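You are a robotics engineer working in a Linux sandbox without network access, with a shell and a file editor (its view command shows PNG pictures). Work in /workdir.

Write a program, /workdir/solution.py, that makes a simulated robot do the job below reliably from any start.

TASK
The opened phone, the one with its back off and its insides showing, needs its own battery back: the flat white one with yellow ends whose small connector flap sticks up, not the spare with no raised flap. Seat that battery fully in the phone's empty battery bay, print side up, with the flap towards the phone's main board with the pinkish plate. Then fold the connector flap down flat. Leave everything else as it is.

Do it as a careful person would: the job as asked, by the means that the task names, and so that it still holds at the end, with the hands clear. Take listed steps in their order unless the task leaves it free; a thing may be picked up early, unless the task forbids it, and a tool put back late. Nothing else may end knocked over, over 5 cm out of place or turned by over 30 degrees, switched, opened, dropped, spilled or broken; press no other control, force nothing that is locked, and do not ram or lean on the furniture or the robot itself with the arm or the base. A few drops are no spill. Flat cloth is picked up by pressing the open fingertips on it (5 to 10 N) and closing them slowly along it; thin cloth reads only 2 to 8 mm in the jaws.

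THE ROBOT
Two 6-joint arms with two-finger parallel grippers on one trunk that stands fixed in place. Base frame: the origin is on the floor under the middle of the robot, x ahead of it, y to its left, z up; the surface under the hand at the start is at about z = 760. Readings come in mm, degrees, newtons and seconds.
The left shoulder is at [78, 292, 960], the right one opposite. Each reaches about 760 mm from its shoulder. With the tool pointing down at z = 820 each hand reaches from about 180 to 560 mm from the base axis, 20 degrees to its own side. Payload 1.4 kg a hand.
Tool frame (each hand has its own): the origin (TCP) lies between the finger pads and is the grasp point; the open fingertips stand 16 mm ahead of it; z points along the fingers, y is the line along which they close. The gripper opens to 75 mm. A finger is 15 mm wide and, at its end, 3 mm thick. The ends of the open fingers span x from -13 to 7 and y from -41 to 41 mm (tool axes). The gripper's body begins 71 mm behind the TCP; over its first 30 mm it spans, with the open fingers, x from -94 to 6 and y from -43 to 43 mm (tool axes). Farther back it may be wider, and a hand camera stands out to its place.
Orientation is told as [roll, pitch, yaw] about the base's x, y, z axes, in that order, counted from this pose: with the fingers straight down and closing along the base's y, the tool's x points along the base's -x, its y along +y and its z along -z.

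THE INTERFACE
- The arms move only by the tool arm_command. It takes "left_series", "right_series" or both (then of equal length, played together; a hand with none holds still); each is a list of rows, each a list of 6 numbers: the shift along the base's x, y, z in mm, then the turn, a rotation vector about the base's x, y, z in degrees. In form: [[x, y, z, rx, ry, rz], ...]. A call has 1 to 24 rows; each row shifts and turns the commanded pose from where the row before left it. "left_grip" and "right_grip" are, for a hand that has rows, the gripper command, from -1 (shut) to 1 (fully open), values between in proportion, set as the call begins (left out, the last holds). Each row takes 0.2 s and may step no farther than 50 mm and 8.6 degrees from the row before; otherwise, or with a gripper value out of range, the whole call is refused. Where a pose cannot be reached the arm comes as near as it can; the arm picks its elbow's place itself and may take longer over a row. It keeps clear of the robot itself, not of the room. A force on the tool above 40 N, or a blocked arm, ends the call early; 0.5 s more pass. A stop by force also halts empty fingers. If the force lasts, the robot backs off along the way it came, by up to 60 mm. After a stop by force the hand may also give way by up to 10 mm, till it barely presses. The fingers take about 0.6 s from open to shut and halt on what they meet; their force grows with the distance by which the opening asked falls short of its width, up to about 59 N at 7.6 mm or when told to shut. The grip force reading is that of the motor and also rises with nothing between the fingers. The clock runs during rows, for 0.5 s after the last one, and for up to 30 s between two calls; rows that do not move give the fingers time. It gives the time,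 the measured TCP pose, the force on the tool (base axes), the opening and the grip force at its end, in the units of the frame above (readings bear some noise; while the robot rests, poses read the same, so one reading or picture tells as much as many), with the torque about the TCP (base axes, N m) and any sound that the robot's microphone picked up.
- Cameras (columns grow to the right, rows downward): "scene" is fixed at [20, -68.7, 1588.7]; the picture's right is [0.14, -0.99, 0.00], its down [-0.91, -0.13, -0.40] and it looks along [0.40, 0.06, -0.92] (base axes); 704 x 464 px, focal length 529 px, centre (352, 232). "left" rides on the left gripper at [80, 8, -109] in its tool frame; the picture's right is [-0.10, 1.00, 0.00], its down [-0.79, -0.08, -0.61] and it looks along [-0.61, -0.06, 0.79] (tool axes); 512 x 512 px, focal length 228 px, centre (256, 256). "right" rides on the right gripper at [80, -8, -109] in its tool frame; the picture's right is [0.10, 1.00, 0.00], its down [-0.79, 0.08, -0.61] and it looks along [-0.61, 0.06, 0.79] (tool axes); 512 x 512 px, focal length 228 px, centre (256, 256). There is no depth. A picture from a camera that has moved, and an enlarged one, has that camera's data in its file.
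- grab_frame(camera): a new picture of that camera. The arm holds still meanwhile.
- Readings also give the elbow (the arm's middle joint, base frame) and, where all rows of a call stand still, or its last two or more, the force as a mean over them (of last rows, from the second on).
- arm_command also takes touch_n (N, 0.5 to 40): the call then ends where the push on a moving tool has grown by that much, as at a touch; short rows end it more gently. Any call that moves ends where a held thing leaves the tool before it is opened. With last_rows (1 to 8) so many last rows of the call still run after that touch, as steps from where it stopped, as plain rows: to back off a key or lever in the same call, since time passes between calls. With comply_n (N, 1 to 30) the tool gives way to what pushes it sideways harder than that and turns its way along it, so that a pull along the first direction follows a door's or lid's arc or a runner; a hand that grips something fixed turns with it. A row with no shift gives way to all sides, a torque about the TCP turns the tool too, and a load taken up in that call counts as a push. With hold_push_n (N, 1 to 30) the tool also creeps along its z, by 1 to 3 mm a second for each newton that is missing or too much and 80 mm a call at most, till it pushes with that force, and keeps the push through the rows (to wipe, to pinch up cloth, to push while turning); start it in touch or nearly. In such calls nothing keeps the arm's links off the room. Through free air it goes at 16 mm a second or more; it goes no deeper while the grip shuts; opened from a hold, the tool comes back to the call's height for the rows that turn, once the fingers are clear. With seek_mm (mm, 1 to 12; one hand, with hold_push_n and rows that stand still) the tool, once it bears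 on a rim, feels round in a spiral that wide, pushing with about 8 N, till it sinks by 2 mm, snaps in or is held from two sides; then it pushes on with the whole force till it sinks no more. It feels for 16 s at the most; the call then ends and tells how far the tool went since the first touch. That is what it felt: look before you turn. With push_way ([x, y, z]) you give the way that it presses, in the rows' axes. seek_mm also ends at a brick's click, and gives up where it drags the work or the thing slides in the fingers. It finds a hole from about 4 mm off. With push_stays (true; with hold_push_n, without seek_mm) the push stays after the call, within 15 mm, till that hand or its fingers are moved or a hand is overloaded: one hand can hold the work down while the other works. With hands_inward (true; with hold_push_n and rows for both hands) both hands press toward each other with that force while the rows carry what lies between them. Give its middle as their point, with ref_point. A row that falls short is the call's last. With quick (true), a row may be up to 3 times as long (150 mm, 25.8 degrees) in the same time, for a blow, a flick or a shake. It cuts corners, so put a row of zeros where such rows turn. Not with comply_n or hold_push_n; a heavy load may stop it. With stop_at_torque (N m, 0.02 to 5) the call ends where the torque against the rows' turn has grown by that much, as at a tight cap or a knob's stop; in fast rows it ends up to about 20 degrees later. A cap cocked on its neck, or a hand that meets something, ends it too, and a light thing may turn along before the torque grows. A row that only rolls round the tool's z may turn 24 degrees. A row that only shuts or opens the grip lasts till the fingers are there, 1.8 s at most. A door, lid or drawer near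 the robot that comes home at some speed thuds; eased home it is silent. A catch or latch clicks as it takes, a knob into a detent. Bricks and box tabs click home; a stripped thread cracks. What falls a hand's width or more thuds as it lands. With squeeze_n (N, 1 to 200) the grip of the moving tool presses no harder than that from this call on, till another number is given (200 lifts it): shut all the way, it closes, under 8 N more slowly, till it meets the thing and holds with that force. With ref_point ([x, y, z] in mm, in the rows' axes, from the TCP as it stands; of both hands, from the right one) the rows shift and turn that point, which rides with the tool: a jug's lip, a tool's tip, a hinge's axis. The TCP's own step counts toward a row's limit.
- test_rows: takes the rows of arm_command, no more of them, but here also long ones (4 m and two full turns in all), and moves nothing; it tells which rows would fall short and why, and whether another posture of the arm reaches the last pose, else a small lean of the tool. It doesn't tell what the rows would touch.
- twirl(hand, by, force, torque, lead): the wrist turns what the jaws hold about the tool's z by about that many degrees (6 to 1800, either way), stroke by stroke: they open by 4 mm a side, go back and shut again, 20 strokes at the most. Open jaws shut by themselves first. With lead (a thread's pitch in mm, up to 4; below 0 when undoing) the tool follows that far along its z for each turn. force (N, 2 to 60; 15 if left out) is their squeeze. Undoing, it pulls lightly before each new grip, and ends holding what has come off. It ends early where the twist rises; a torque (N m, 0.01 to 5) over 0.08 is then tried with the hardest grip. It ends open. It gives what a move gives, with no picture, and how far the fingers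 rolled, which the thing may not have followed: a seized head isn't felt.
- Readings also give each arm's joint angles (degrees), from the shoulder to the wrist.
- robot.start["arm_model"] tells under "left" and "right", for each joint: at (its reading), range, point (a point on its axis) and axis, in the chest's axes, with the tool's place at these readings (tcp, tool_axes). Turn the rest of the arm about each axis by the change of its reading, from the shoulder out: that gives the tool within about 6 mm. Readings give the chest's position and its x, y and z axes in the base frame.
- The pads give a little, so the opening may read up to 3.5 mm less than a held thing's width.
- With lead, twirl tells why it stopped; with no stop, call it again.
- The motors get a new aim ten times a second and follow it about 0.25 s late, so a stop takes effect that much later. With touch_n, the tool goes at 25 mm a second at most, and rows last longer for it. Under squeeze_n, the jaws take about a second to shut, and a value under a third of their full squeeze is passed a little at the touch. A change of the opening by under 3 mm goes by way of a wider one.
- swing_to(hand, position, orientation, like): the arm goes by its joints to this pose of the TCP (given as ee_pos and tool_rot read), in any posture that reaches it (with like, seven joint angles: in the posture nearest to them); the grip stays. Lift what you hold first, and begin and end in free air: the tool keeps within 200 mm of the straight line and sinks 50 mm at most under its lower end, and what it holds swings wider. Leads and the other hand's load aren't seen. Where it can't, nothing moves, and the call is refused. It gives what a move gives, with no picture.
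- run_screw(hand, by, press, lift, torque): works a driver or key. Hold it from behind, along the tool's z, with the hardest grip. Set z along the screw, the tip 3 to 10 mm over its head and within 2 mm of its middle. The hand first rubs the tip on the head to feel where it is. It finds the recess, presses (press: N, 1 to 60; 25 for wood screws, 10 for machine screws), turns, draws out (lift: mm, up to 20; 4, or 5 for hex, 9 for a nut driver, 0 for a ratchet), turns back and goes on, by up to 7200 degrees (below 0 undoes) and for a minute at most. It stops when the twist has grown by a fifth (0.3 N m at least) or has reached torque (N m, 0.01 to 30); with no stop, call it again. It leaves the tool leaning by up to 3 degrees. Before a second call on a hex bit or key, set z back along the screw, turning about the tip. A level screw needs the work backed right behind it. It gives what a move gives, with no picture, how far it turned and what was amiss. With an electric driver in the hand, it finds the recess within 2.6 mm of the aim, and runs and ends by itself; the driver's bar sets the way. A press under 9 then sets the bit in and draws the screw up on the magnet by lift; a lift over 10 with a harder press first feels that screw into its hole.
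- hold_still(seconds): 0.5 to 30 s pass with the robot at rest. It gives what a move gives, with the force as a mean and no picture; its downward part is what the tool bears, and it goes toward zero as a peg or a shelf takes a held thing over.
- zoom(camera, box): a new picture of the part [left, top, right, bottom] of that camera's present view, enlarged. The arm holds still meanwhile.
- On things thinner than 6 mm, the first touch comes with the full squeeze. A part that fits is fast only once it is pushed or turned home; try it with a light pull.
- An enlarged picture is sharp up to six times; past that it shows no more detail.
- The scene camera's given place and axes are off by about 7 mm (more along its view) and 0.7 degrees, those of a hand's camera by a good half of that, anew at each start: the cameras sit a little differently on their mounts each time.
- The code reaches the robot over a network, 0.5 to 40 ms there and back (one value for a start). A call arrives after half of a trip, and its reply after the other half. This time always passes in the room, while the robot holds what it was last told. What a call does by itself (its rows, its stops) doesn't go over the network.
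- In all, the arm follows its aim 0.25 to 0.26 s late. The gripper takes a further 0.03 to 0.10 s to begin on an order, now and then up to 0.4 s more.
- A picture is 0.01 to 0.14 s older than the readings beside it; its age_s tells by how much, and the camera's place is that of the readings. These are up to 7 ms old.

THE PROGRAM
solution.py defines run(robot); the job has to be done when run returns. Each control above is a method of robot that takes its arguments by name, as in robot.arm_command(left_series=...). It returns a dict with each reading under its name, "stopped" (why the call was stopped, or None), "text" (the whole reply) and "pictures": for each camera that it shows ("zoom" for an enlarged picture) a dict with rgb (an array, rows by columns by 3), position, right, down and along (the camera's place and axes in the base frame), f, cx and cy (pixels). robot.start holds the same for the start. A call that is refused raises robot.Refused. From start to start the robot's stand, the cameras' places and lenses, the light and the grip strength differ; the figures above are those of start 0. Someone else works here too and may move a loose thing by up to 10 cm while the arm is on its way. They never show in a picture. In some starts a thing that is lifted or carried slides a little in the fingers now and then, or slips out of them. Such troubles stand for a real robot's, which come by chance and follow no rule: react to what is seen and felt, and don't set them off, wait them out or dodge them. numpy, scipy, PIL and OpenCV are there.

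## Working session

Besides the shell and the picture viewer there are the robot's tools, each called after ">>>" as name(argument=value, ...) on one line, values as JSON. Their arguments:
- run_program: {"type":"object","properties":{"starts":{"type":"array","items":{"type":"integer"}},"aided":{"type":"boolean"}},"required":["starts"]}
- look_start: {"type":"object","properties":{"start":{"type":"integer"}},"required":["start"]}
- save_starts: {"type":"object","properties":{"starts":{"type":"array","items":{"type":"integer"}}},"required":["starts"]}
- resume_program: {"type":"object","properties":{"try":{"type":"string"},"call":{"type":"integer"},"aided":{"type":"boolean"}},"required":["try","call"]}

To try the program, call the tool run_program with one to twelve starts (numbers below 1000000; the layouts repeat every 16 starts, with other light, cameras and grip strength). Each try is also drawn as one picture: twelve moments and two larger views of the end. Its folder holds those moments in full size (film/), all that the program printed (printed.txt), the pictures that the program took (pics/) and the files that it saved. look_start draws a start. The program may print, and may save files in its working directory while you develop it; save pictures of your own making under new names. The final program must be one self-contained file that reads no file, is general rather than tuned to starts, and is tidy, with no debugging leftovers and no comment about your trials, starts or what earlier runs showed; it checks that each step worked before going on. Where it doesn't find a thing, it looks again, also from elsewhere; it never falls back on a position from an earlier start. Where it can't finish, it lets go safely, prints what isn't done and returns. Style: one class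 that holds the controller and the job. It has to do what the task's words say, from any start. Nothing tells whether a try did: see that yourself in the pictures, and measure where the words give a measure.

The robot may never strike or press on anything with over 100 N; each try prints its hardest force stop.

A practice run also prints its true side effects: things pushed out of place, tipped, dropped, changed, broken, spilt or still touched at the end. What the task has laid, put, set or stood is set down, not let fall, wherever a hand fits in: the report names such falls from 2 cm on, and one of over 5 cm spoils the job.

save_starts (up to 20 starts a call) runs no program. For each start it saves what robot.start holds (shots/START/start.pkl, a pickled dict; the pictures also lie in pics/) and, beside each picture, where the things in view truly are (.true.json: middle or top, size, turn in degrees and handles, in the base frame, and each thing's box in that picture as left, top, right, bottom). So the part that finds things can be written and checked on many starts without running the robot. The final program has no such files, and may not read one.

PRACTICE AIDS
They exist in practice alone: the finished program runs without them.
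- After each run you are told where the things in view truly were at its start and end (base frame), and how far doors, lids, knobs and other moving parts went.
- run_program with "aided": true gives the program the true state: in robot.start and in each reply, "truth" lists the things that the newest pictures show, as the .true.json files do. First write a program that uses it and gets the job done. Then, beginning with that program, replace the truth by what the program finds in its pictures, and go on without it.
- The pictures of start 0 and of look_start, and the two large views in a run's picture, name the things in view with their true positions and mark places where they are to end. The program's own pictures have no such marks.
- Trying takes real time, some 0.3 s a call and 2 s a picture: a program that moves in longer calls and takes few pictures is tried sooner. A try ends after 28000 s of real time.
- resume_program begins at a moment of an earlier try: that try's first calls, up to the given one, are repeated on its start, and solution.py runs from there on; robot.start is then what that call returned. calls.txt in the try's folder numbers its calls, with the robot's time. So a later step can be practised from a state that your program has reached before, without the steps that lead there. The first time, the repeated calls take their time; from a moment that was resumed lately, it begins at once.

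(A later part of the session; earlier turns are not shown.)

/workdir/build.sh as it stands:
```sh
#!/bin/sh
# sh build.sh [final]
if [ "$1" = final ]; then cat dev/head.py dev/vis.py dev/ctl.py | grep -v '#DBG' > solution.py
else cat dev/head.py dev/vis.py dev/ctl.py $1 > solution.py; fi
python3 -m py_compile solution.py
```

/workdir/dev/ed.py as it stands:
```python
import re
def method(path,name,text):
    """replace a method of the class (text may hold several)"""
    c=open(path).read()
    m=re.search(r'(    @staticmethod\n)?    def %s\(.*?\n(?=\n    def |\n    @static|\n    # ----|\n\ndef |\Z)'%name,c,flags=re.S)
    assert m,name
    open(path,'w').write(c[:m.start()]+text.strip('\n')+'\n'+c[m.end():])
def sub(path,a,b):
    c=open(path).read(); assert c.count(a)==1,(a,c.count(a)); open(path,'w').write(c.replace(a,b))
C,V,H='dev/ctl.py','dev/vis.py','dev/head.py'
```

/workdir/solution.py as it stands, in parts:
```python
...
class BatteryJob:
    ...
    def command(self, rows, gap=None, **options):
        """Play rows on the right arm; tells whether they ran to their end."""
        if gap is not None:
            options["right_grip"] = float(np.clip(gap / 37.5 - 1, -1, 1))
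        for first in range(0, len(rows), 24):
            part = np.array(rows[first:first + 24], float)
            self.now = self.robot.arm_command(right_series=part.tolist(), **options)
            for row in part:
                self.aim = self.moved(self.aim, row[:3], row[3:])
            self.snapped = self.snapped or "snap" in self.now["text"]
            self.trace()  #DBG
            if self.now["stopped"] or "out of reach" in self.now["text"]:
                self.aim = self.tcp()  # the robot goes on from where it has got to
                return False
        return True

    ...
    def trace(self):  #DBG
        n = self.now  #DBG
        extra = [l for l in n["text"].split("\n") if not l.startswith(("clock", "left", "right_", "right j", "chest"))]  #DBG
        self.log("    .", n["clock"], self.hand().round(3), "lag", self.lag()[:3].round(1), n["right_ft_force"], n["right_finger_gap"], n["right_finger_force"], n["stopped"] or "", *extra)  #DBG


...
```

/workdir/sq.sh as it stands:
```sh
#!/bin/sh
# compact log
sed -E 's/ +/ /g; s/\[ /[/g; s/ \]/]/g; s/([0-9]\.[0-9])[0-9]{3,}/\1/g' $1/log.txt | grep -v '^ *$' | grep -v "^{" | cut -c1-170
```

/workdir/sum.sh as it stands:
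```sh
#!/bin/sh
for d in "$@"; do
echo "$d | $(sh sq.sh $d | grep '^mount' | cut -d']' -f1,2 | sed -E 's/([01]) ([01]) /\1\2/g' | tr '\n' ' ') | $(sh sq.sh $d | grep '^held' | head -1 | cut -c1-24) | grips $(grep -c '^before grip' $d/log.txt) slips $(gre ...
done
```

>>> run_program(starts=[433,2001,2114,2227,2340,2453,2566,2679,2792,2905])

```text
start 433: the program ran to its end; ended at 106 s after 105 calls; force stops 0; side effects: none; picture: runs/021_start433/film.png
truly, at the start (base frame, mm): opened phone middle [300.0, 37.0, 766.0], turned -101.0 degrees; dark blue phone middle [453.0, -142.0, 903.0], turned -120.0 degrees; glue tube cap middle [273.0, -136.0, 772.0], turned -171.0 degrees; solder reel middle [375.0, 283.0, 778.0], turned -90.0 degrees; multimeter hold button middle [321.0, -208.0, 799.0], slid to -0.0 (shut 0.0, open 2.0); multimeter dial middle [291.0, -225.0, 801.0], turned to 0.0 degrees (shut 0.0, open 225.0); screen film middle [301.0, 42.0, 762.0], turned -101.0 degrees; black test lead middle [213.0, -212.0, 787.0]; screen glue tube middle [338.0, -125.0, 771.0], turned -171.0 degrees; red rubber work mat middle [339.0, 35.0, 761.0], turned -90.0 degrees; black test probe middle [334.0, -179.0, 769.0], turned 179.0 degrees; red test probe middle [354.0, -158.0, 766.0], turned -160.0 degrees; multimeter light button middle [318.0, -247.0, 799.0], slid to -0.0 (shut 0.0, open 2.0); multimeter middle [297.0, -226.0, 787.0], turned -95.0 degrees; looped white cable middle [383.0, -56.0, 770.0]; red hook probe middle [447.0, 81.0, 768.0], turned -100.0 degrees
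truly, at the end (base frame, mm): opened phone middle [300.0, 37.0, 766.0], turned -101.0 degrees; battery connector middle [311.0, 77.0, 771.0], turned to -0.1 degrees (shut 0.0, open 70.0); multimeter dial middle [291.0, -225.0, 801.0], turned to 0.0 degrees (shut 0.0, open 225.0); multimeter hold button middle [321.0, -208.0, 799.0], slid to -0.0 (shut 0.0, open 2.0); multimeter light button middle [318.0, -247.0, 799.0], slid to -0.0 (shut 0.0, open 2.0); black test lead middle [213.0, -212.0, 787.0]; solder reel middle [375.0, 283.0, 778.0], turned -90.0 degrees; dark blue phone middle [453.0, -142.0, 903.0], turned -120.0 degrees; multimeter middle [297.0, -226.0, 787.0], turned -95.0 degrees; left mouse button middle [290.0, -285.0, 786.0], turned to -0.0 degrees (shut 0.0, open 1.0); mouse wheel middle [295.0, -295.0, 782.0], turned to 0.0 degrees (shut 0.0, open 360.0); right mouse button middle [292.0, -307.0, 786.0], turned to -0.0 degrees (shut 0.0, open 1.0); black test probe middle [334.0, -179.0, 769.0], turned 179.0 degrees; computer mouse middle [267.0, -299.0, 777.0], turned -83.0 degrees; glue tube cap middle [273.0, -136.0, 772.0], turned -171.0 degrees; steel shim middle [407.0, 317.0, 761.0], turned -89.0 degrees
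truly, parts that move: multimeter hold button slides from 0 (shut) to 2 (open) mm: -0 at the start, -0 to -0 on the way, -0 at the end; multimeter dial turns from 0 (shut) to 225 (open) degrees: 0 at the start, 0 to 0 on the way, 0 at the end; multimeter light button slides from 0 (shut) to 2 (open) mm: -0 at the start, -0 to -0 on the way, -0 at the end; left mouse button turns from 0 (shut) to 1 (open) degrees: -0 at the start, -0 to -0 on the way, -0 at the end; mouse wheel turns from 0 (shut) to 360 (open) degrees: 0 at the start, 0 to 0 on the way, 0 at the end; right mouse button turns from 0 (shut) to 1 (open) degrees: -0 at the start, -0 to -0 on the way, -0 at the end; battery connector turns from 0 (shut) to 70 (open) degrees: 40 at the start, -0.1 to 40 on the way, -0.1 at the end; opened phone power button slides from 0 (shut) to 1 (open) mm: -0 at the start, -0 to -0 on the way, -0 at the end
The battery is seated and its flap lies flat.

start 2001: the program ran to its end; ended at 133 s after 126 calls; force stops 0; side effects: none; picture: runs/021_start2001/film.png
truly, at the start (base frame, mm): opened phone middle [300.0, 37.0, 766.0], turned -101.0 degrees; battery connector middle [493.0, 25.0, 788.0], turned to 40.0 degrees (shut 0.0, open 70.0); dark blue phone middle [453.0, -142.0, 903.0], turned -120.0 degrees; multimeter hold button middle [321.0, -208.0, 799.0], slid to -0.0 (shut 0.0, open 2.0); glue tube cap middle [273.0, -136.0, 772.0], turned -171.0 degrees; screen glue tube middle [338.0, -125.0, 771.0], turned -171.0 degrees; multimeter dial middle [291.0, -225.0, 801.0], turned to 0.0 degrees (shut 0.0, open 225.0); black test probe middle [334.0, -179.0, 769.0], turned 179.0 degrees; red test probe middle [354.0, -158.0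, 766.0], turned -160.0 degrees; looped white cable middle [383.0, -56.0, 770.0]; brass nozzle middle [378.0, -168.0, 766.0], turned -134.0 degrees; phone stand middle [456.0, -144.0, 835.0], turned -120.0 degrees; multimeter light button middle [318.0, -247.0, 799.0], slid to -0.0 (shut 0.0, open 2.0); multimeter middle [297.0, -226.0, 787.0], turned -95.0 degrees; flux tin middle [399.0, -66.0, 768.0], turned -90.0 degrees; black test lead middle [213.0, -212.0, 787.0]
truly, at the end (base frame, mm): opened phone middle [300.0, 37.0, 766.0], turned -101.0 degrees; battery connector middle [311.0, 77.0, 771.0], turned to 0.0 degrees (shut 0.0, open 70.0); multimeter dial middle [291.0, -225.0, 801.0], turned to 0.0 degrees (shut 0.0, open 225.0); multimeter hold button middle [321.0, -208.0, 799.0], slid to -0.0 (shut 0.0, open 2.0); multimeter light button middle [318.0, -247.0, 799.0], slid to -0.0 (shut 0.0, open 2.0); black test lead middle [213.0, -212.0, 787.0]; multimeter middle [297.0, -226.0, 787.0], turned -95.0 degrees; dark blue phone middle [453.0, -142.0, 903.0], turned -120.0 degrees; left mouse button middle [290.0, -285.0, 786.0], turned to -0.0 degrees (shut 0.0, open 1.0); solder reel middle [375.0, 283.0, 778.0], turned -90.0 degrees; mouse wheel middle [295.0, -295.0, 782.0], turned to 0.0 degrees (shut 0.0, open 360.0); right mouse button middle [292.0, -307.0, 786.0], turned to -0.0 degrees (shut 0.0, open 1.0); black test probe middle [334.0, -179.0, 769.0], turned 179.0 degrees; computer mouse middle [267.0, -299.0, 777.0], turned -83.0 degrees; glue tube cap middle [273.0, -136.0, 772.0], turned -171.0 degrees; red test probe middle [354.0, -158.0, 766.0], turned -160.0 degrees
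truly, parts that move: battery connector turns from 0 (shut) to 70 (open) degrees: 40 at the start, 0 to 40 on the way, 0 at the end; multimeter hold button slides from 0 (shut) to 2 (open) mm: -0 at the start, -0 to -0 on the way, -0 at the end; multimeter dial turns from 0 (shut) to 225 (open) degrees: 0 at the start, 0 to 0 on the way, 0 at the end; multimeter light button slides from 0 (shut) to 2 (open) mm: -0 at the start, -0 to -0 on the way, -0 at the end; left mouse button turns from 0 (shut) to 1 (open) degrees: -0 at the start, -0 to -0 on the way, -0 at the end; mouse wheel turns from 0 (shut) to 360 (open) degrees: 0 at the start, 0 to 0 on the way, 0 at the end; right mouse button turns from 0 (shut) to 1 (open) degrees: -0 at the start, -0 to -0 on the way, -0 at the end; opened phone volume button slides from 0 (shut) to 1 (open) mm: -0 at the start, -0 to -0 on the way, -0 at the end
The battery is seated and its flap lies flat.

start 2114: the program ran to its end; ended at 107 s after 102 calls; force stops 0; side effects: none; picture: runs/021_start2114/film.png
truly, at the start (base frame, mm): opened phone middle [350.0, 37.0, 766.0], turned -101.0 degrees; battery connector middle [543.0, 25.0, 788.0], turned to 40.0 degrees (shut 0.0, open 70.0); solder reel middle [425.0, 283.0, 778.0], turned -90.0 degrees; opened phone volume button middle [320.0, 81.0, 766.0], slid to -0.0 (shut 0.0, open 1.0); glue tube cap middle [323.0, -136.0, 772.0], turned -171.0 degrees; sleeved phone display middle [514.0, 257.0, 782.0], turned -147.0 degrees; steel shim middle [457.0, 317.0, 761.0], turned -89.0 degrees; screen film middle [351.0, 42.0, 762.0], turned -101.0 degrees; black USB plug middle [471.0, 313.0, 765.0], turned 55.0 degrees; black test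 lead middle [263.0, -212.0, 787.0]; red rubber work mat middle [389.0, 35.0, 761.0], turned -90.0 degrees; multimeter dial middle [341.0, -225.0, 801.0], turned to 0.0 degrees (shut 0.0, open 225.0); heat tape roll middle [497.0, 311.0, 766.0], turned -90.0 degrees; multimeter hold button middle [371.0, -208.0, 799.0], slid to -0.0 (shut 0.0, open 2.0); red tape liner middle [515.0, 134.0, 762.0], turned -160.0 degrees; thin blue wire middle [542.0, 197.0, 773.0]
truly, at the end (base frame, mm): opened phone middle [350.0, 37.0, 766.0], turned -101.0 degrees; battery connector middle [361.0, 77.0, 771.0], turned to -0.4 degrees (shut 0.0, open 70.0); black test lead middle [263.0, -212.0, 787.0]; multimeter dial middle [341.0, -225.0, 801.0], turned to 0.0 degrees (shut 0.0, open 225.0); multimeter light button middle [368.0, -247.0, 799.0], slid to -0.0 (shut 0.0, open 2.0); multimeter hold button middle [371.0, -208.0, 799.0], slid to -0.0 (shut 0.0, open 2.0); left mouse button middle [340.0, -285.0, 786.0], turned to -0.0 degrees (shut 0.0, open 1.0); multimeter middle [347.0, -226.0, 787.0], turned -95.0 degrees; mouse wheel middle [345.0, -295.0, 782.0], turned to 0.0 degrees (shut 0.0, open 360.0); right mouse button middle [342.0, -307.0, 786.0], turned to -0.0 degrees (shut 0.0, open 1.0); computer mouse middle [317.0, -299.0, 777.0], turned -83.0 degrees; glue tube cap middle [323.0, -136.0, 772.0], turned -171.0 degrees; solder reel middle [425.0, 283.0, 778.0], turned -90.0 degrees; black test probe middle [384.0, -179.0, 769.0], turned 179.0 degrees; dark blue phone middle [503.0, -142.0, 903.0], turned -120.0 degrees; red test probe middle [404.0, -158.0, 766.0], turned -160.0 degrees
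truly, parts that move: battery connector turns from 0 (shut) to 70 (open) degrees: 40 at the start, -0.4 to 40 on the way, -0.4 at the end; opened phone volume button slides from 0 (shut) to 1 (open) mm: -0 at the start, -0 to -0 on the way, -0 at the end; multimeter dial turns from 0 (shut) to 225 (open) degrees: 0 at the start, 0 to 0 on the way, 0 at the end; multimeter hold button slides from 0 (shut) to 2 (open) mm: -0 at the start, -0 to -0 on the way, -0 at the end; multimeter light button slides from 0 (shut) to 2 (open) mm: -0 at the start, -0 to -0 on the way, -0 at the end; left mouse button turns from 0 (shut) to 1 (open) degrees: -0 at the start, -0 to -0 on the way, -0 at the end; mouse wheel turns from 0 (shut) to 360 (open) degrees: 0 at the start, 0 to 0 on the way, 0 at the end; right mouse button turns from 0 (shut) to 1 (open) degrees: -0 at the start, -0 to -0 on the way, -0 at the end
The battery is seated and its flap lies flat.

start 2227: the program ran to its end; ended at 100 s after 97 calls; force stops 0; side effects: none; picture: runs/021_start2227/film.png
truly, at the start (base frame, mm): opened phone middle [300.0, -13.0, 766.0], turned -101.0 degrees; dark blue phone middle [453.0, -192.0, 903.0], turned -120.0 degrees; phone stand middle [456.0, -194.0, 835.0], turned -120.0 degrees; looped white cable middle [383.0, -106.0, 770.0]; screen glue tube middle [338.0, -175.0, 771.0], turned -171.0 degrees; flux tin middle [399.0, -116.0, 768.0], turned -90.0 degrees; multimeter hold button middle [321.0, -258.0, 799.0], slid to -0.0 (shut 0.0, open 2.0); red needle pick middle [435.0, -123.0, 765.0], turned -147.0 degrees; red test probe middle [354.0, -208.0, 766.0], turned -160.0 degrees; brass nozzle middle [378.0, -218.0, 766.0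], turned -134.0 degrees; black test probe middle [334.0, -229.0, 769.0], turned 179.0 degrees; glue tube cap middle [273.0, -186.0, 772.0], turned -171.0 degrees; small black battery middle [459.0, -153.0, 768.0], turned -106.0 degrees; SIM tray middle [466.0, -154.0, 771.0], turned -111.0 degrees; yellow jumper wire spool middle [405.0, -242.0, 769.0], turned -90.0 degrees; multimeter dial middle [291.0, -275.0, 801.0], turned to 0.0 degrees (shut 0.0, open 225.0)
truly, at the end (base frame, mm): opened phone middle [300.0, -13.0, 766.0], turned -101.0 degrees; battery connector middle [311.0, 27.0, 771.0], turned to -0.1 degrees (shut 0.0, open 70.0); multimeter dial middle [291.0, -275.0, 801.0], turned to 0.0 degrees (shut 0.0, open 225.0); dark blue phone middle [453.0, -192.0, 903.0], turned -120.0 degrees; multimeter hold button middle [321.0, -258.0, 799.0], slid to -0.0 (shut 0.0, open 2.0); black test lead middle [213.0, -262.0, 787.0]; multimeter light button middle [318.0, -297.0, 799.0], slid to -0.0 (shut 0.0, open 2.0); glue tube cap middle [273.0, -186.0, 772.0], turned -171.0 degrees; multimeter middle [297.0, -276.0, 787.0], turned -95.0 degrees; solder reel middle [375.0, 233.0, 778.0], turned -90.0 degrees; black test probe middle [334.0, -229.0, 769.0], turned 179.0 degrees; screen glue tube middle [338.0, -175.0, 771.0], turned -171.0 degrees; red test probe middle [354.0, -208.0, 766.0], turned -160.0 degrees; left mouse button middle [290.0, -335.0, 786.0], turned to -0.0 degrees (shut 0.0, open 1.0); mouse wheel middle [295.0, -345.0, 782.0], turned to 0.0 degrees (shut 0.0, open 360.0); steel shim middle [407.0, 267.0, 761.0], turned -89.0 degrees
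truly, parts that move: multimeter hold button slides from 0 (shut) to 2 (open) mm: -0 at the start, -0 to -0 on the way, -0 at the end; multimeter dial turns from 0 (shut) to 225 (open) degrees: 0 at the start, 0 to 0 on the way, 0 at the end; multimeter light button slides from 0 (shut) to 2 (open) mm: -0 at the start, -0 to -0 on the way, -0 at the end; left mouse button turns from 0 (shut) to 1 (open) degrees: -0 at the start, -0 to -0 on the way, -0 at the end; mouse wheel turns from 0 (shut) to 360 (open) degrees: 0 at the start, 0 to 0 on the way, 0 at the end; right mouse button turns from 0 (shut) to 1 (open) degrees: -0 at the start, -0 to -0 on the way, -0 at the end; battery connector turns from 0 (shut) to 70 (open) degrees: 40 at the start, -0.1 to 40 on the way, -0.1 at the end; opened phone power button slides from 0 (shut) to 1 (open) mm: -0 at the start, -0 to -0 on the way, -0 at the end
The battery is seated and its flap lies flat.

start 2340: the program ran to its end; ended at 162 s after 156 calls; force stops 0; side effects: none; picture: runs/021_start2340/film.png
truly, at the start (base frame, mm): opened phone middle [300.0, 37.0, 766.0], turned -101.0 degrees; dark blue phone middle [453.0, -142.0, 903.0], turned -120.0 degrees; multimeter hold button middle [321.0, -208.0, 799.0], slid to -0.0 (shut 0.0, open 2.0); multimeter dial middle [291.0, -225.0, 801.0], turned to 0.0 degrees (shut 0.0, open 225.0); red tape liner middle [465.0, 134.0, 762.0], turned -160.0 degrees; red hook probe middle [447.0, 81.0, 768.0], turned -100.0 degrees; solder reel middle [375.0, 283.0, 778.0], turned -90.0 degrees; opened phone volume button middle [270.0, 81.0, 766.0], slid to -0.0 (shut 0.0, open 1.0); glue tube cap middle [273.0, -136.0, 772.0],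 turned -171.0 degrees; sleeved phone display middle [464.0, 257.0, 782.0], turned -147.0 degrees; screen glue tube middle [338.0, -125.0, 771.0], turned -171.0 degrees; black test probe middle [334.0, -179.0, 769.0], turned 179.0 degrees; multimeter light button middle [318.0, -247.0, 799.0], slid to -0.0 (shut 0.0, open 2.0); cut-off black USB plug middle [489.0, 123.0, 768.0], turned 89.0 degrees; thin blue wire middle [492.0, 197.0, 773.0]; red rubber work mat middle [339.0, 35.0, 761.0], turned -90.0 degrees
truly, at the end (base frame, mm): opened phone middle [300.0, 37.0, 766.0], turned -101.0 degrees; battery connector middle [311.0, 77.0, 771.0], turned to -0.2 degrees (shut 0.0, open 70.0); multimeter dial middle [291.0, -225.0, 801.0], turned to 0.0 degrees (shut 0.0, open 225.0); multimeter hold button middle [321.0, -208.0, 799.0], slid to -0.0 (shut 0.0, open 2.0); multimeter light button middle [318.0, -247.0, 799.0], slid to -0.0 (shut 0.0, open 2.0); black test lead middle [213.0, -212.0, 787.0]; dark blue phone middle [453.0, -142.0, 903.0], turned -120.0 degrees; multimeter middle [297.0, -226.0, 787.0], turned -95.0 degrees; left mouse button middle [290.0, -285.0, 786.0], turned to -0.0 degrees (shut 0.0, open 1.0); solder reel middle [375.0, 283.0, 778.0], turned -90.0 degrees; mouse wheel middle [295.0, -295.0, 782.0], turned to 0.0 degrees (shut 0.0, open 360.0); right mouse button middle [292.0, -307.0, 786.0], turned to -0.0 degrees (shut 0.0, open 1.0); black test probe middle [334.0, -179.0, 769.0], turned 179.0 degrees; computer mouse middle [267.0, -299.0, 777.0], turned -83.0 degrees; glue tube cap middle [273.0, -136.0, 772.0], turned -171.0 degrees; red test probe middle [354.0, -158.0, 766.0], turned -160.0 degrees
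truly, parts that move: multimeter hold button slides from 0 (shut) to 2 (open) mm: -0 at the start, -0 to -0 on the way, -0 at the end; multimeter dial turns from 0 (shut) to 225 (open) degrees: 0 at the start, 0 to 0 on the way, 0 at the end; opened phone volume button slides from 0 (shut) to 1 (open) mm: -0 at the start, -0 to -0 on the way, -0 at the end; multimeter light button slides from 0 (shut) to 2 (open) mm: -0 at the start, -0 to -0 on the way, -0 at the end; left mouse button turns from 0 (shut) to 1 (open) degrees: -0 at the start, -0 to -0 on the way, -0 at the end; mouse wheel turns from 0 (shut) to 360 (open) degrees: 0 at the start, 0 to 0 on the way, 0 at the end; right mouse button turns from 0 (shut) to 1 (open) degrees: -0 at the start, -0 to -0 on the way, -0 at the end; battery connector turns from 0 (shut) to 70 (open) degrees: 40 at the start, -0.2 to 40 on the way, -0.2 at the end
The battery is seated and its flap lies flat.

start 2453: the program ran to its end; ended at 114 s after 109 calls; force stops 0; side effects: none; picture: runs/021_start2453/film.png
truly, at the start (base frame, mm): opened phone middle [350.0, 37.0, 766.0], turned -101.0 degrees; multimeter hold button middle [371.0, -208.0, 799.0], slid to -0.0 (shut 0.0, open 2.0); multimeter dial middle [341.0, -225.0, 801.0], turned to 0.0 degrees (shut 0.0, open 225.0); dark blue phone middle [503.0, -142.0, 903.0], turned -120.0 degrees; multimeter light button middle [368.0, -247.0, 799.0], slid to -0.0 (shut 0.0, open 2.0); multimeter middle [347.0, -226.0, 787.0], turned -95.0 degrees; black test probe middle [384.0, -179.0, 769.0], turned 179.0 degrees; glue tube cap middle [323.0, -136.0, 772.0], turned -171.0 degrees; red test probe middle [404.0, -158.0, 766.0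], turned -160.0 degrees; screen glue tube middle [388.0, -125.0, 771.0], turned -171.0 degrees; black test lead middle [263.0, -212.0, 787.0]; brass nozzle middle [428.0, -168.0, 766.0], turned -134.0 degrees; left mouse button middle [340.0, -285.0, 786.0], turned to -0.0 degrees (shut 0.0, open 1.0); opened phone volume button middle [320.0, 81.0, 766.0], slid to -0.0 (shut 0.0, open 1.0); phone stand middle [506.0, -144.0, 835.0], turned -120.0 degrees; yellow jumper wire spool middle [455.0, -192.0, 769.0], turned -90.0 degrees
truly, at the end (base frame, mm): opened phone middle [350.0, 37.0, 766.0], turned -101.0 degrees; battery connector middle [361.0, 77.0, 771.0], turned to -0.4 degrees (shut 0.0, open 70.0); black test lead middle [263.0, -212.0, 787.0]; multimeter dial middle [341.0, -225.0, 801.0], turned to 0.0 degrees (shut 0.0, open 225.0); multimeter light button middle [368.0, -247.0, 799.0], slid to -0.0 (shut 0.0, open 2.0); multimeter hold button middle [371.0, -208.0, 799.0], slid to -0.0 (shut 0.0, open 2.0); left mouse button middle [340.0, -285.0, 786.0], turned to -0.0 degrees (shut 0.0, open 1.0); multimeter middle [347.0, -226.0, 787.0], turned -95.0 degrees; right mouse button middle [342.0, -307.0, 786.0], turned to -0.0 degrees (shut 0.0, open 1.0); mouse wheel middle [345.0, -295.0, 782.0], turned to 0.0 degrees (shut 0.0, open 360.0); computer mouse middle [317.0, -299.0, 777.0], turned -83.0 degrees; solder reel middle [425.0, 283.0, 778.0], turned -90.0 degrees; glue tube cap middle [323.0, -136.0, 772.0], turned -171.0 degrees; black test probe middle [384.0, -179.0, 769.0], turned 179.0 degrees; dark blue phone middle [503.0, -142.0, 903.0], turned -120.0 degrees; red test probe middle [404.0, -158.0, 766.0], turned -160.0 degrees
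truly, parts that move: multimeter hold button slides from 0 (shut) to 2 (open) mm: -0 at the start, -0 to -0 on the way, -0 at the end; multimeter dial turns from 0 (shut) to 225 (open) degrees: 0 at the start, 0 to 0 on the way, 0 at the end; multimeter light button slides from 0 (shut) to 2 (open) mm: -0 at the start, -0 to -0 on the way, -0 at the end; left mouse button turns from 0 (shut) to 1 (open) degrees: -0 at the start, -0 to -0 on the way, -0 at the end; opened phone volume button slides from 0 (shut) to 1 (open) mm: -0 at the start, -0 to -0 on the way, -0 at the end; mouse wheel turns from 0 (shut) to 360 (open) degrees: 0 at the start, 0 to 0 on the way, 0 at the end; right mouse button turns from 0 (shut) to 1 (open) degrees: -0 at the start, -0 to -0 on the way, -0 at the end; battery connector turns from 0 (shut) to 70 (open) degrees: 40 at the start, -0.5 to 40 on the way, -0.4 at the end
The battery is seated and its flap lies flat.

start 2566: the program ran to its end; ended at 133 s after 135 calls; force stops 0; side effects: none; picture: runs/021_start2566/film.png
truly, at the start (base frame, mm): opened phone middle [300.0, -13.0, 766.0], turned -101.0 degrees; battery connector middle [493.0, -25.0, 788.0], turned to 40.0 degrees (shut 0.0, open 70.0); solder reel middle [375.0, 233.0, 778.0], turned -90.0 degrees; dark blue phone middle [453.0, -192.0, 903.0], turned -120.0 degrees; sleeved phone display middle [464.0, 207.0, 782.0], turned -147.0 degrees; black USB plug middle [421.0, 263.0, 765.0], turned 55.0 degrees; steel shim middle [407.0, 267.0, 761.0], turned -89.0 degrees; thin blue wire middle [492.0, 147.0, 773.0]; heat tape roll middle [447.0, 261.0, 766.0], turned -90.0 degrees; multimeter hold button middle [321.0, -258.0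, 799.0], slid to -0.0 (shut 0.0, open 2.0); multimeter dial middle [291.0, -275.0, 801.0], turned to 0.0 degrees (shut 0.0, open 225.0); red tape liner middle [465.0, 84.0, 762.0], turned -160.0 degrees; red spares box middle [506.0, 186.0, 769.0], turned -142.0 degrees; glue tube cap middle [273.0, -186.0, 772.0], turned -171.0 degrees; screen glue tube middle [338.0, -175.0, 771.0], turned -171.0 degrees; cut-off black USB plug middle [489.0, 73.0, 768.0], turned 89.0 degrees
truly, at the end (base frame, mm): opened phone middle [299.0, -13.0, 766.0], turned -101.0 degrees; battery connector middle [311.0, 26.0, 771.0], turned to -0.1 degrees (shut 0.0, open 70.0); multimeter dial middle [291.0, -275.0, 801.0], turned to 0.0 degrees (shut 0.0, open 225.0); dark blue phone middle [453.0, -192.0, 903.0], turned -120.0 degrees; multimeter hold button middle [321.0, -258.0, 799.0], slid to -0.0 (shut 0.0, open 2.0); multimeter light button middle [318.0, -297.0, 799.0], slid to -0.0 (shut 0.0, open 2.0); black test lead middle [213.0, -262.0, 787.0]; multimeter middle [297.0, -276.0, 787.0], turned -95.0 degrees; glue tube cap middle [273.0, -186.0, 772.0], turned -171.0 degrees; solder reel middle [375.0, 233.0, 778.0], turned -90.0 degrees; black test probe middle [334.0, -229.0, 769.0], turned 179.0 degrees; left mouse button middle [290.0, -335.0, 786.0], turned to -0.0 degrees (shut 0.0, open 1.0); screen glue tube middle [338.0, -175.0, 771.0], turned -171.0 degrees; red test probe middle [354.0, -208.0, 766.0], turned -160.0 degrees; mouse wheel middle [295.0, -345.0, 782.0], turned to 0.0 degrees (shut 0.0, open 360.0); steel shim middle [407.0, 267.0, 761.0], turned -89.0 degrees
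truly, parts that move: battery connector turns from 0 (shut) to 70 (open) degrees: 40 at the start, -0.1 to 40 on the way, -0.1 at the end; multimeter hold button slides from 0 (shut) to 2 (open) mm: -0 at the start, -0 to -0 on the way, -0 at the end; multimeter dial turns from 0 (shut) to 225 (open) degrees: 0 at the start, 0 to 0 on the way, 0 at the end; multimeter light button slides from 0 (shut) to 2 (open) mm: -0 at the start, -0 to -0 on the way, -0 at the end; left mouse button turns from 0 (shut) to 1 (open) degrees: -0 at the start, -0 to -0 on the way, -0 at the end; mouse wheel turns from 0 (shut) to 360 (open) degrees: 0 at the start, 0 to 0 on the way, 0 at the end; opened phone volume button slides from 0 (shut) to 1 (open) mm: -0 at the start, -0 to -0 on the way, -0 at the end; opened phone power button slides from 0 (shut) to 1 (open) mm: -0 at the start, -0 to -0 on the way, -0 at the end
The battery is seated and its flap lies flat.

start 2679: the program ran to its end; ended at 102 s after 98 calls; force stops 0; side effects: none; picture: runs/021_start2679/film.png
truly, at the start (base frame, mm): opened phone middle [300.0, 37.0, 766.0], turned -101.0 degrees; battery connector middle [493.0, 25.0, 788.0], turned to 40.0 degrees (shut 0.0, open 70.0); dark blue phone middle [453.0, -142.0, 903.0], turned -120.0 degrees; glue tube cap middle [273.0, -136.0, 772.0], turned -171.0 degrees; solder reel middle [375.0, 283.0, 778.0], turned -90.0 degrees; multimeter hold button middle [321.0, -208.0, 799.0], slid to -0.0 (shut 0.0, open 2.0); multimeter dial middle [291.0, -225.0, 801.0], turned to 0.0 degrees (shut 0.0, open 225.0); screen film middle [301.0, 42.0, 762.0], turned -101.0 degrees; screen glue tube middle [338.0, -125.0, 771.0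], turned -171.0 degrees; black test lead middle [213.0, -212.0, 787.0]; red rubber work mat middle [339.0, 35.0, 761.0], turned -90.0 degrees; black test probe middle [334.0, -179.0, 769.0], turned 179.0 degrees; looped white cable middle [383.0, -56.0, 770.0]; red test probe middle [354.0, -158.0, 766.0], turned -160.0 degrees; multimeter light button middle [318.0, -247.0, 799.0], slid to -0.0 (shut 0.0, open 2.0); multimeter middle [297.0, -226.0, 787.0], turned -95.0 degrees
truly, at the end (base frame, mm): opened phone middle [300.0, 37.0, 766.0], turned -101.0 degrees; battery connector middle [311.0, 76.0, 771.0], turned to -0.1 degrees (shut 0.0, open 70.0); multimeter dial middle [291.0, -225.0, 801.0], turned to 0.0 degrees (shut 0.0, open 225.0); multimeter hold button middle [321.0, -208.0, 799.0], slid to -0.0 (shut 0.0, open 2.0); multimeter light button middle [318.0, -247.0, 799.0], slid to -0.0 (shut 0.0, open 2.0); black test lead middle [213.0, -212.0, 787.0]; multimeter middle [297.0, -226.0, 787.0], turned -95.0 degrees; dark blue phone middle [453.0, -142.0, 903.0], turned -120.0 degrees; left mouse button middle [290.0, -285.0, 786.0], turned to -0.0 degrees (shut 0.0, open 1.0); solder reel middle [375.0, 283.0, 778.0], turned -90.0 degrees; mouse wheel middle [295.0, -295.0, 782.0], turned to 0.0 degrees (shut 0.0, open 360.0); right mouse button middle [292.0, -307.0, 786.0], turned to -0.0 degrees (shut 0.0, open 1.0); black test probe middle [334.0, -179.0, 769.0], turned 179.0 degrees; glue tube cap middle [273.0, -136.0, 772.0], turned -171.0 degrees; computer mouse middle [267.0, -299.0, 777.0], turned -83.0 degrees; red test probe middle [354.0, -158.0, 766.0], turned -160.0 degrees
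truly, parts that move: battery connector turns from 0 (shut) to 70 (open) degrees: 40 at the start, -0.1 to 40 on the way, -0.1 at the end; multimeter hold button slides from 0 (shut) to 2 (open) mm: -0 at the start, -0 to -0 on the way, -0 at the end; multimeter dial turns from 0 (shut) to 225 (open) degrees: 0 at the start, 0 to 0 on the way, 0 at the end; multimeter light button slides from 0 (shut) to 2 (open) mm: -0 at the start, -0 to -0 on the way, -0 at the end; left mouse button turns from 0 (shut) to 1 (open) degrees: -0 at the start, -0 to -0 on the way, -0 at the end; mouse wheel turns from 0 (shut) to 360 (open) degrees: 0 at the start, 0 to 0 on the way, 0 at the end; right mouse button turns from 0 (shut) to 1 (open) degrees: -0 at the start, -0 to -0 on the way, -0 at the end; opened phone power button slides from 0 (shut) to 1 (open) mm: -0 at the start, -0 to -0 on the way, -0 at the end
The battery is seated and its flap lies flat.

start 2792: the program ran to its end; ended at 105 s after 100 calls; force stops 0; side effects: none; picture: runs/021_start2792/film.png
truly, at the start (base frame, mm): opened phone middle [350.0, 37.0, 766.0], turned -101.0 degrees; glue tube cap middle [323.0, -136.0, 772.0], turned -171.0 degrees; multimeter hold button middle [371.0, -208.0, 799.0], slid to -0.0 (shut 0.0, open 2.0); multimeter dial middle [341.0, -225.0, 801.0], turned to 0.0 degrees (shut 0.0, open 225.0); dark blue phone middle [503.0, -142.0, 903.0], turned -120.0 degrees; black test lead middle [263.0, -212.0, 787.0]; screen glue tube middle [388.0, -125.0, 771.0], turned -171.0 degrees; black test probe middle [384.0, -179.0, 769.0], turned 179.0 degrees; multimeter middle [347.0, -226.0, 787.0], turned -95.0 degrees; red test probe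 middle [404.0, -158.0, 766.0], turned -160.0 degrees; multimeter light button middle [368.0, -247.0, 799.0], slid to -0.0 (shut 0.0, open 2.0); looped white cable middle [433.0, -56.0, 770.0]; brass nozzle middle [428.0, -168.0, 766.0], turned -134.0 degrees; flux tin middle [449.0, -66.0, 768.0], turned -90.0 degrees; phone stand middle [506.0, -144.0, 835.0], turned -120.0 degrees; left mouse button middle [340.0, -285.0, 786.0], turned to -0.0 degrees (shut 0.0, open 1.0)
truly, at the end (base frame, mm): opened phone middle [350.0, 37.0, 766.0], turned -101.0 degrees; battery connector middle [361.0, 77.0, 771.0], turned to -0.3 degrees (shut 0.0, open 70.0); black test lead middle [263.0, -212.0, 787.0]; multimeter dial middle [341.0, -225.0, 801.0], turned to 0.0 degrees (shut 0.0, open 225.0); multimeter light button middle [368.0, -247.0, 799.0], slid to -0.0 (shut 0.0, open 2.0); multimeter middle [347.0, -226.0, 787.0], turned -95.0 degrees; left mouse button middle [340.0, -285.0, 786.0], turned to -0.0 degrees (shut 0.0, open 1.0); mouse wheel middle [345.0, -295.0, 782.0], turned to 0.0 degrees (shut 0.0, open 360.0); right mouse button middle [342.0, -307.0, 786.0], turned to -0.0 degrees (shut 0.0, open 1.0); computer mouse middle [317.0, -299.0, 777.0], turned -83.0 degrees; glue tube cap middle [323.0, -136.0, 772.0], turned -171.0 degrees; solder reel middle [425.0, 283.0, 778.0], turned -90.0 degrees; black test probe middle [384.0, -179.0, 769.0], turned 179.0 degrees; dark blue phone middle [503.0, -142.0, 903.0], turned -120.0 degrees; red test probe middle [404.0, -158.0, 766.0], turned -160.0 degrees; screen glue tube middle [388.0, -125.0, 771.0], turned -171.0 degrees
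truly, parts that move: multimeter hold button slides from 0 (shut) to 2 (open) mm: -0 at the start, -0 to -0 on the way, -0 at the end; multimeter dial turns from 0 (shut) to 225 (open) degrees: 0 at the start, 0 to 0 on the way, 0 at the end; multimeter light button slides from 0 (shut) to 2 (open) mm: -0 at the start, -0 to -0 on the way, -0 at the end; left mouse button turns from 0 (shut) to 1 (open) degrees: -0 at the start, -0 to -0 on the way, -0 at the end; mouse wheel turns from 0 (shut) to 360 (open) degrees: 0 at the start, 0 to 0 on the way, 0 at the end; right mouse button turns from 0 (shut) to 1 (open) degrees: -0 at the start, -0 to -0 on the way, -0 at the end; battery connector turns from 0 (shut) to 70 (open) degrees: 40 at the start, -0.4 to 40 on the way, -0.3 at the end; opened phone volume button slides from 0 (shut) to 1 (open) mm: -0 at the start, -0 to -0 on the way, -0 at the end
The battery is seated and its flap lies flat.

start 2905: the program ran to its end; ended at 108 s after 105 calls; force stops 0; side effects: none; picture: runs/021_start2905/film.png
truly, at the start (base frame, mm): opened phone middle [300.0, -13.0, 766.0], turned -101.0 degrees; battery connector middle [493.0, -25.0, 788.0], turned to 40.0 degrees (shut 0.0, open 70.0); dark blue phone middle [453.0, -192.0, 903.0], turned -120.0 degrees; phone stand middle [456.0, -194.0, 835.0], turned -120.0 degrees; multimeter hold button middle [321.0, -258.0, 799.0], slid to -0.0 (shut 0.0, open 2.0); screen glue tube middle [338.0, -175.0, 771.0], turned -171.0 degrees; solder reel middle [375.0, 233.0, 778.0], turned -90.0 degrees; red test probe middle [354.0, -208.0, 766.0], turned -160.0 degrees; black test probe middle [334.0, -229.0, 769.0], turned 179.0 degrees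; brass nozzle middle [378.0, -218.0, 766.0], turned -134.0 degrees; multimeter dial middle [291.0, -275.0, 801.0], turned to 0.0 degrees (shut 0.0, open 225.0); looped white cable middle [383.0, -106.0, 770.0]; glue tube cap middle [273.0, -186.0, 772.0], turned -171.0 degrees; flux tin middle [399.0, -116.0, 768.0], turned -90.0 degrees; multimeter light button middle [318.0, -297.0, 799.0], slid to -0.0 (shut 0.0, open 2.0); yellow jumper wire spool middle [405.0, -242.0, 769.0], turned -90.0 degrees
truly, at the end (base frame, mm): opened phone middle [300.0, -13.0, 766.0], turned -101.0 degrees; battery connector middle [311.0, 27.0, 771.0], turned to -0.1 degrees (shut 0.0, open 70.0); multimeter dial middle [291.0, -275.0, 801.0], turned to 0.0 degrees (shut 0.0, open 225.0); dark blue phone middle [453.0, -192.0, 903.0], turned -120.0 degrees; multimeter hold button middle [321.0, -258.0, 799.0], slid to -0.0 (shut 0.0, open 2.0); multimeter light button middle [318.0, -297.0, 799.0], slid to -0.0 (shut 0.0, open 2.0); black test lead middle [213.0, -262.0, 787.0]; multimeter middle [297.0, -276.0, 787.0], turned -95.0 degrees; solder reel middle [375.0, 233.0, 778.0], turned -90.0 degrees; glue tube cap middle [273.0, -186.0, 772.0], turned -171.0 degrees; black test probe middle [334.0, -229.0, 769.0], turned 179.0 degrees; left mouse button middle [290.0, -335.0, 786.0], turned to -0.0 degrees (shut 0.0, open 1.0); screen glue tube middle [338.0, -175.0, 771.0], turned -171.0 degrees; red test probe middle [354.0, -208.0, 766.0], turned -160.0 degrees; mouse wheel middle [295.0, -345.0, 782.0], turned to 0.0 degrees (shut 0.0, open 360.0); steel shim middle [407.0, 267.0, 761.0], turned -89.0 degrees
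truly, parts that move: battery connector turns from 0 (shut) to 70 (open) degrees: 40 at the start, -0.1 to 40 on the way, -0.1 at the end; multimeter hold button slides from 0 (shut) to 2 (open) mm: -0 at the start, -0 to -0 on the way, -0 at the end; multimeter dial turns from 0 (shut) to 225 (open) degrees: 0 at the start, 0 to 0 on the way, 0 at the end; multimeter light button slides from 0 (shut) to 2 (open) mm: -0 at the start, -0 to -0 on the way, -0 at the end; left mouse button turns from 0 (shut) to 1 (open) degrees: -0 at the start, -0 to -0 on the way, -0 at the end; mouse wheel turns from 0 (shut) to 360 (open) degrees: 0 at the start, 0 to 0 on the way, 0 at the end; opened phone volume button slides from 0 (shut) to 1 (open) mm: -0 at the start, -0 to -0 on the way, -0 at the end; opened phone power button slides from 0 (shut) to 1 (open) mm: -0 at the start, -0 to -0 on the way, -0 at the end
The battery is seated and its flap lies flat.
```

```bash
cd /workdir; sh sum.sh runs/021_start*; for s in 2001 2340 2566; do echo == $s; sh sq.sh runs/021_start$s | grep -E "^held|before grip|left the|^LIE|^pressed|snap|thud|^ flap" | cut -c1-150; done
```

```text
runs/021_start2001 | mount [1111111111111 1] [2.34 1.57 -8.65  | held [1.23 0.01 -2.91 -0 | grips 2 slips 1 snap 1 thud 0 | els els in | presses 2
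runs/021_start2114 | mount [1111111111111 1] [-0.52 -0.74 -1.99  | held [0.23 0.06 -2.42 -0 | grips 1 slips 0 snap 1 thud 1 | els in | presses 2
runs/021_start2227 | mount [1111111111111 1] [-6.25 -1.44 3.04  | held [-1.03 0.13 -3.4 0. | grips 1 slips 0 snap 1 thud 0 | els in | presses 2
runs/021_start2340 | mount [1111111111111 1] [3.73 -1.09 -5.94  | held [0.9 0.05 -3. 0.69  | grips 3 slips 2 snap 1 thud 1 | els els els in | presses 2
runs/021_start2453 | mount [1111111111111 1] [-2.3 3.11 2.72  | held [0.47 -0.02 -2.41 0 | grips 2 slips 0 snap 1 thud 1 | els in | presses 2
runs/021_start2566 | mount [1111111111111 1] [1.9 0.14 -7.84  | held [-1.07 0.03 -3.83 0 | grips 1 slips 1 snap 1 thud 0 | els rim in | presses 2
runs/021_start2679 | mount [1111111111111 1] [2.98 0.38 4.66  | held [0.71 0.06 -3.27 -0 | grips 1 slips 0 snap 1 thud 1 | els in | presses 2
runs/021_start2792 | mount [1111111111111 1] [4.49 -0.17 -6.7  | held [0.84 0.05 -1.93 -0 | grips 1 slips 0 snap 1 thud 1 | els in | presses 2
runs/021_start2905 | mount [1111111111111 1] [0.4 0.17 0.81  | held [0.12 0.05 -3.72 -0 | grips 2 slips 0 snap 1 thud 1 | els in | presses 2
runs/021_start433 | mount [1111111111111 1] [2.38 1.38 0.81  | held [-0.52 0. -2.79 0.0 | grips 1 slips 0 snap 1 thud 0 | els in | presses 2
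== 2001
 flap 0.85 [38 40 42 44]
LIE elsewhere
 flap 0.94 [18 20 22 24 26 28 30 32 34 36 38 40 42 44 46 48 50 52 54 56]
 flap 0.94 [20 22 24 26 28 30 32 34 36 38 40 42 44 46 48 50 52 54 56]
before grip [1.65 -0.26 0.57] [1.52 -0.26 -2.78 -0.13 -9.9 -0.3]
held [1.23 0.01 -2.91 -0.21 -9.5 -0.14]
 . 43.3 [364.42 21.14 798.41 0.42 -9.17 48.11] lag [-63.9 7.4 4.9] [-4.0, -2.6, 0.5] 55.5 0.1 stopped in row 9 (right hand): the held thing left the t
LIE elsewhere
 flap 0.93 [4 6 8 10 12 14 16 18 20 22 24 26 28 30 32 34 36 38 40 42 44 46 48 50 52 54 56 58]
 flap 0.91 [8 10 12 14 16 18 20 22 24 26 28 30 32 34 36 38 40 42 44 46 48 50 52 54 56 58 60]
before grip [-1.61 -0.91 -0.02] [-1.61 -0.91 -3.12 0.12 0.08 -0.16]
held [-0.54 0.01 -2.24 0.06 -0.07 -0.02]
held [-0.55 0.02 -2.26 0.04 -0.06 -0.04]
held [-0.54 0.01 -2.25 0.04 -0.08 -0.03]
held [-0.56 0. -2.26 0.02 -0.07 -0.03]
LIE in
 . 100.4 [299.43 27.55 772.41 -0.4 0.22 77.41] lag [-3.5 -0.3 -5.2] [-2.1, -1.9, 2.3] 0.5 0.1 heard: snap
pressed True -0.0 [-0.55 -1.03 0.28 -0.07 0.15 0.01]
pressed True -0.1 [-0.96 -0.1 0.56 0.1 -0.01 0.02]
 flap 0.93 [-2 0 2 4 6]
== 2340
 flap 0.88 [36 38 40 42 44 46]
LIE elsewhere
 flap 0.93 [14 16 18 20 22 24 26 28 30 32 34 36 38 40 42 44 46 48 50 52 54]
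 flap 0.93 [18 20 22 24 26 28 30 32 34 36 38 40 42 44 46 48 50 52]
before grip [1.5 -0.81 0.62] [1.37 -0.81 -2.76 0.05 -10.04 -0.02]
 . 42.6 [446.23 12.82 794.9 1.21 -9.38 17.45] lag [2.1 1.2 7.8] [-0.5, -0.4, -0.3] 55.3 0.1 stopped in row 6 (right hand): the held thing left the too
LIE elsewhere
 flap 0.93 [10 12 14 16 18 20 22 24 26 28 30 32 34 36 38 40 42 44 46 48 50 52]
 flap 0.93 [14 16 18 20 22 24 26 28 30 32 34 36 38 40 42 44 46 48 50 52]
before grip [1.71 -0.19 0.41] [1.67 -0.19 -3.51 0.3 -5.08 0.02]
held [0.9 0.05 -3. 0.69 -5.27 -0.29]
 . 65.4 [327.32 25.51 798.24 0.87 -5.07 68.75] lag [-28.4 5.2 3.8] [-1.9, -2.1, -0.3] 55.3 0.1 stopped in row 11 (right hand): the held thing left the
LIE elsewhere
 flap 0.91 [0 2 4 6 8 10 12 14 16 18 20 22 24 26 28 30 32 34 36 38 40 42 44 46 48 50 52 54 56 58]
 flap 0.93 [8 10 12 14 16 18 20 22 24 26 28 30 32 34 36 38 40 42 44 46 48 50 52 54 56]
before grip [-0.88 -0.49 0.05] [-0.88 -0.49 -3.05 0.15 0.38 -0.27]
held [0.2 0.04 -3.3 -0.06 0.11 -0.27]
held [0.2 0.04 -3.28 -0.08 0.11 -0.29]
held [0.18 0.02 -3.28 -0.07 0.13 -0.29]
held [0.22 0.02 -3.29 -0.07 0.11 -0.27]
held [0.23 0.04 -3.31 -0.06 0.1 -0.27]
LIE in
 . 124.7 [298.99 29.59 770.9 -0.59 0.21 80.39] lag [-2.9 -1.8 -5.9] [-0.3, -0.5, 3.5] 0.0 43.3 heard: snap
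pressed True -0.0 [-0.76 -0.94 0.24 -0.21 0.14 -0.34]
 . 146.5 [310.7 78.52 773. -0.19 -0.16 80.74] lag [-4.4 -2.2 -13.] [-2.3, -3.0, 4.5] 0.0 42.8 heard: thud
pressed True -0.3 [-0.23 -0.21 0.52 -0.2 -0.29 -0.03]
 flap 0.88 [-4 -2 0 2 4]
== 2566
 flap 0.91 [-4 -2 0 2 4 30 32 34 36 38 40 42 44 46]
LIE elsewhere
 flap 0.85 [8 10 12 14 16 18 20 22 24 26 28 30 32 34 36 38 40 42 44 46 48]
 flap 0.93 [14 16 18 20 22 24 26 28 30 32 34 36 38 40 42 44 46 48 50 52]
before grip [-0.62 0.53 0.52] [-0.62 0.53 -3.98 0.11 0.02 -0.04]
held [-1.07 0.03 -3.83 0.17 0.04 0.25]
 . 41.5 [297.82 -22.3 797.4 0.69 0.57 77.41] lag [-1.2 1.4 3.6] [0.0, -0.9, 0.1] 55.5 0.0 stopped in row 13 (right hand): the held thing left the tool
LIE rim
LIE in
 . 98.5 [296.8 -16.72 770.79 -0.51 -0.35 76.3] lag [-3.5 -2.8 -6.6] [-1.0, 0.3, 4.1] 0.0 21.8 heard: snap
pressed True -0.2 [2.92 -1.02 0.23 -0.31 -0.61 -0.06]
pressed True -0.2 [0.33 0.07 0.45 -0.02 -0.22 0.13]
 flap 0.93 [-2 0 2 4]
```

```bash
cd /workdir; cat > dev/e10.py <<'E'
from ed import *
sub(C, '''            self.trace()  #DBG
''', '''            self.trace()  #DBG
            if self.held is not None and "left the tool" in self.now["text"]:
                print("The battery slipped out of the fingers.")
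''')
E
PYTHONPATH=dev python3 dev/e10.py && sh build.sh final && md5sum solution.py && wc -l solution.py && grep -nE "DBG|self\.log|trace|pickle|open\(|\.fits" solution.py; awk 'length>112' solution.py; python3 - <<'E'
import ast,re
s=open('/workdir/solution.py').read(); t=ast.parse(s)
print([n.name for n in t.body if isinstance(n,(ast.ClassDef,ast.FunctionDef))])
for n in ast.walk(t):
    if isinstance(n,ast.FunctionDef) and len(re.findall(r'\b%s\b'%n.name,s))<2: print('unused',n.name)
for n in set(re.findall(r'\b[A-Z][A-Z_]{2,}\b',s)):
    if len(re.findall(r'\b%s\b'%n,s))<2: print('once',n)
E
diff dev/final_017.py solution.py; tail -4 solution.py
```

```text
2b3a46c29ad7d219286cd924f3af7fa9  solution.py
897 solution.py
['BatteryJob', 'run']
unused run
unused __init__
once INTER_AREA
once INTER_LINEAR
once PNG
once BORDER_REPLICATE
once INTER_NEAREST
once IMREAD_GRAYSCALE
396,397c396,397
<     def close_view(self, camera, points, margin):
<         """An enlarged picture that takes in the points, with a margin in pixels."""
---
>     def box_around(self, camera, points, margin):
>         """The part of a camera's picture that takes in the points, with a margin in pixels."""
403c403,406
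<         reply = self.robot.zoom(camera=camera, box=np.int32([*low, *(low + share * size)]).tolist())
---
>         return np.int32([*low, *(low + share * size)]).tolist()
> 
>     def close_view(self, camera, points, margin):
>         reply = self.robot.zoom(camera=camera, box=self.box_around(camera, points, margin))
434,440c437,438
<     def calibrate_camera(self):
<         """Find where the hand's camera really sits from how it sees the open fingers."""
<         edges = np.array([(middle, half, np.multiply(out, (1, side, 1)), (1, 0.5, 0.1))
<                           for side in (-1, 1) for a, b, out in FINGER_OUTLINE
<                           for middle, half in self.pieces(*self.on_finger([a, b], side))])
<         view = self.close_view("right", self.apply(self.hand(), edges[:, 0]), 22)
<         view["free"][:] = 1
---
>     def fit_fingers(self, view, edges):
>         """The camera's pose on the hand that suits the fingers' edges, and how many of them it misses."""
442c440
<         shifts = np.mgrid[-12:12.1:0.6, -12:12.1:0.6, -12:12.1:1.5].reshape(3, -1).T
---
>         shifts = np.mgrid[-12:12.1:0.6, -12:12.1:0.6, -18:18.1:2].reshape(3, -1).T
449,452c447,471
<         if suited.mean() < 0.7:
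<             return False
<         self.mount = np.linalg.inv(T)
<         return True
---
>         return np.linalg.inv(T), len(edges) - suited.sum()
> 
>     def calibrate_camera(self):
>         """Find where the hand's camera really sits from how it sees the open fingers.
> 
>         They are dark, and so is much behind them: in the mean of pictures from several places
>         they stay sharp while the background evens out.
>         """
>         edges = np.array([(middle, half, np.multiply(out, (1, side, 1)), (1, 0.5, 0.1))
>                           for side in (-1, 1) for a, b, out in FINGER_OUTLINE
>                           for middle, half in self.pieces(*self.on_finger([a, b], side))])
>         start, images = self.hand(), []
>         box = self.box_around("right", self.apply(start, edges[:, 0]), 30)
>         for shift in ((15, 20, -20), (55, 40, 5), (35, 15, 0), (70, 25, 20), (20, 45, -10), (0, 0, 0)):
>             self.travel(self.within_reach(self.moved(start, shift)))
>             picture = self.robot.zoom(camera="right", box=box)["pictures"]["zoom"]
>             images.append(picture["rgb"])
>             if len(images) >= 3:
>                 view = self.view(dict(picture, rgb=np.mean(images, 0)), True)
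>                 view["free"][:] = 1
>                 mount, misses = self.fit_fingers(view, edges)
>                 if misses <= len(images) // 2:
>                     self.mount = mount
>                     return
>         raise RuntimeError("the fingers could not be made out in the hand's camera")
558a578,579
>             if self.held is not None and "left the tool" in self.now["text"]:
>                 print("The battery slipped out of the fingers.")
657,662c678,681
<         for height in (70, 50, 90, 110, 140):
<             self.visit("phone", height)
<             if self.calibrate_camera() and self.look("phone", reach=12):
<                 self.level_by_phone()
<                 return
<         raise RuntimeError("the fingers could not be made out in the hand's camera")
---
>         self.visit("phone", 70)
>         self.calibrate_camera()
>         self.visit("phone", 70)
>         self.level_by_phone()


def run(robot):
    BatteryJob(robot).work()
```

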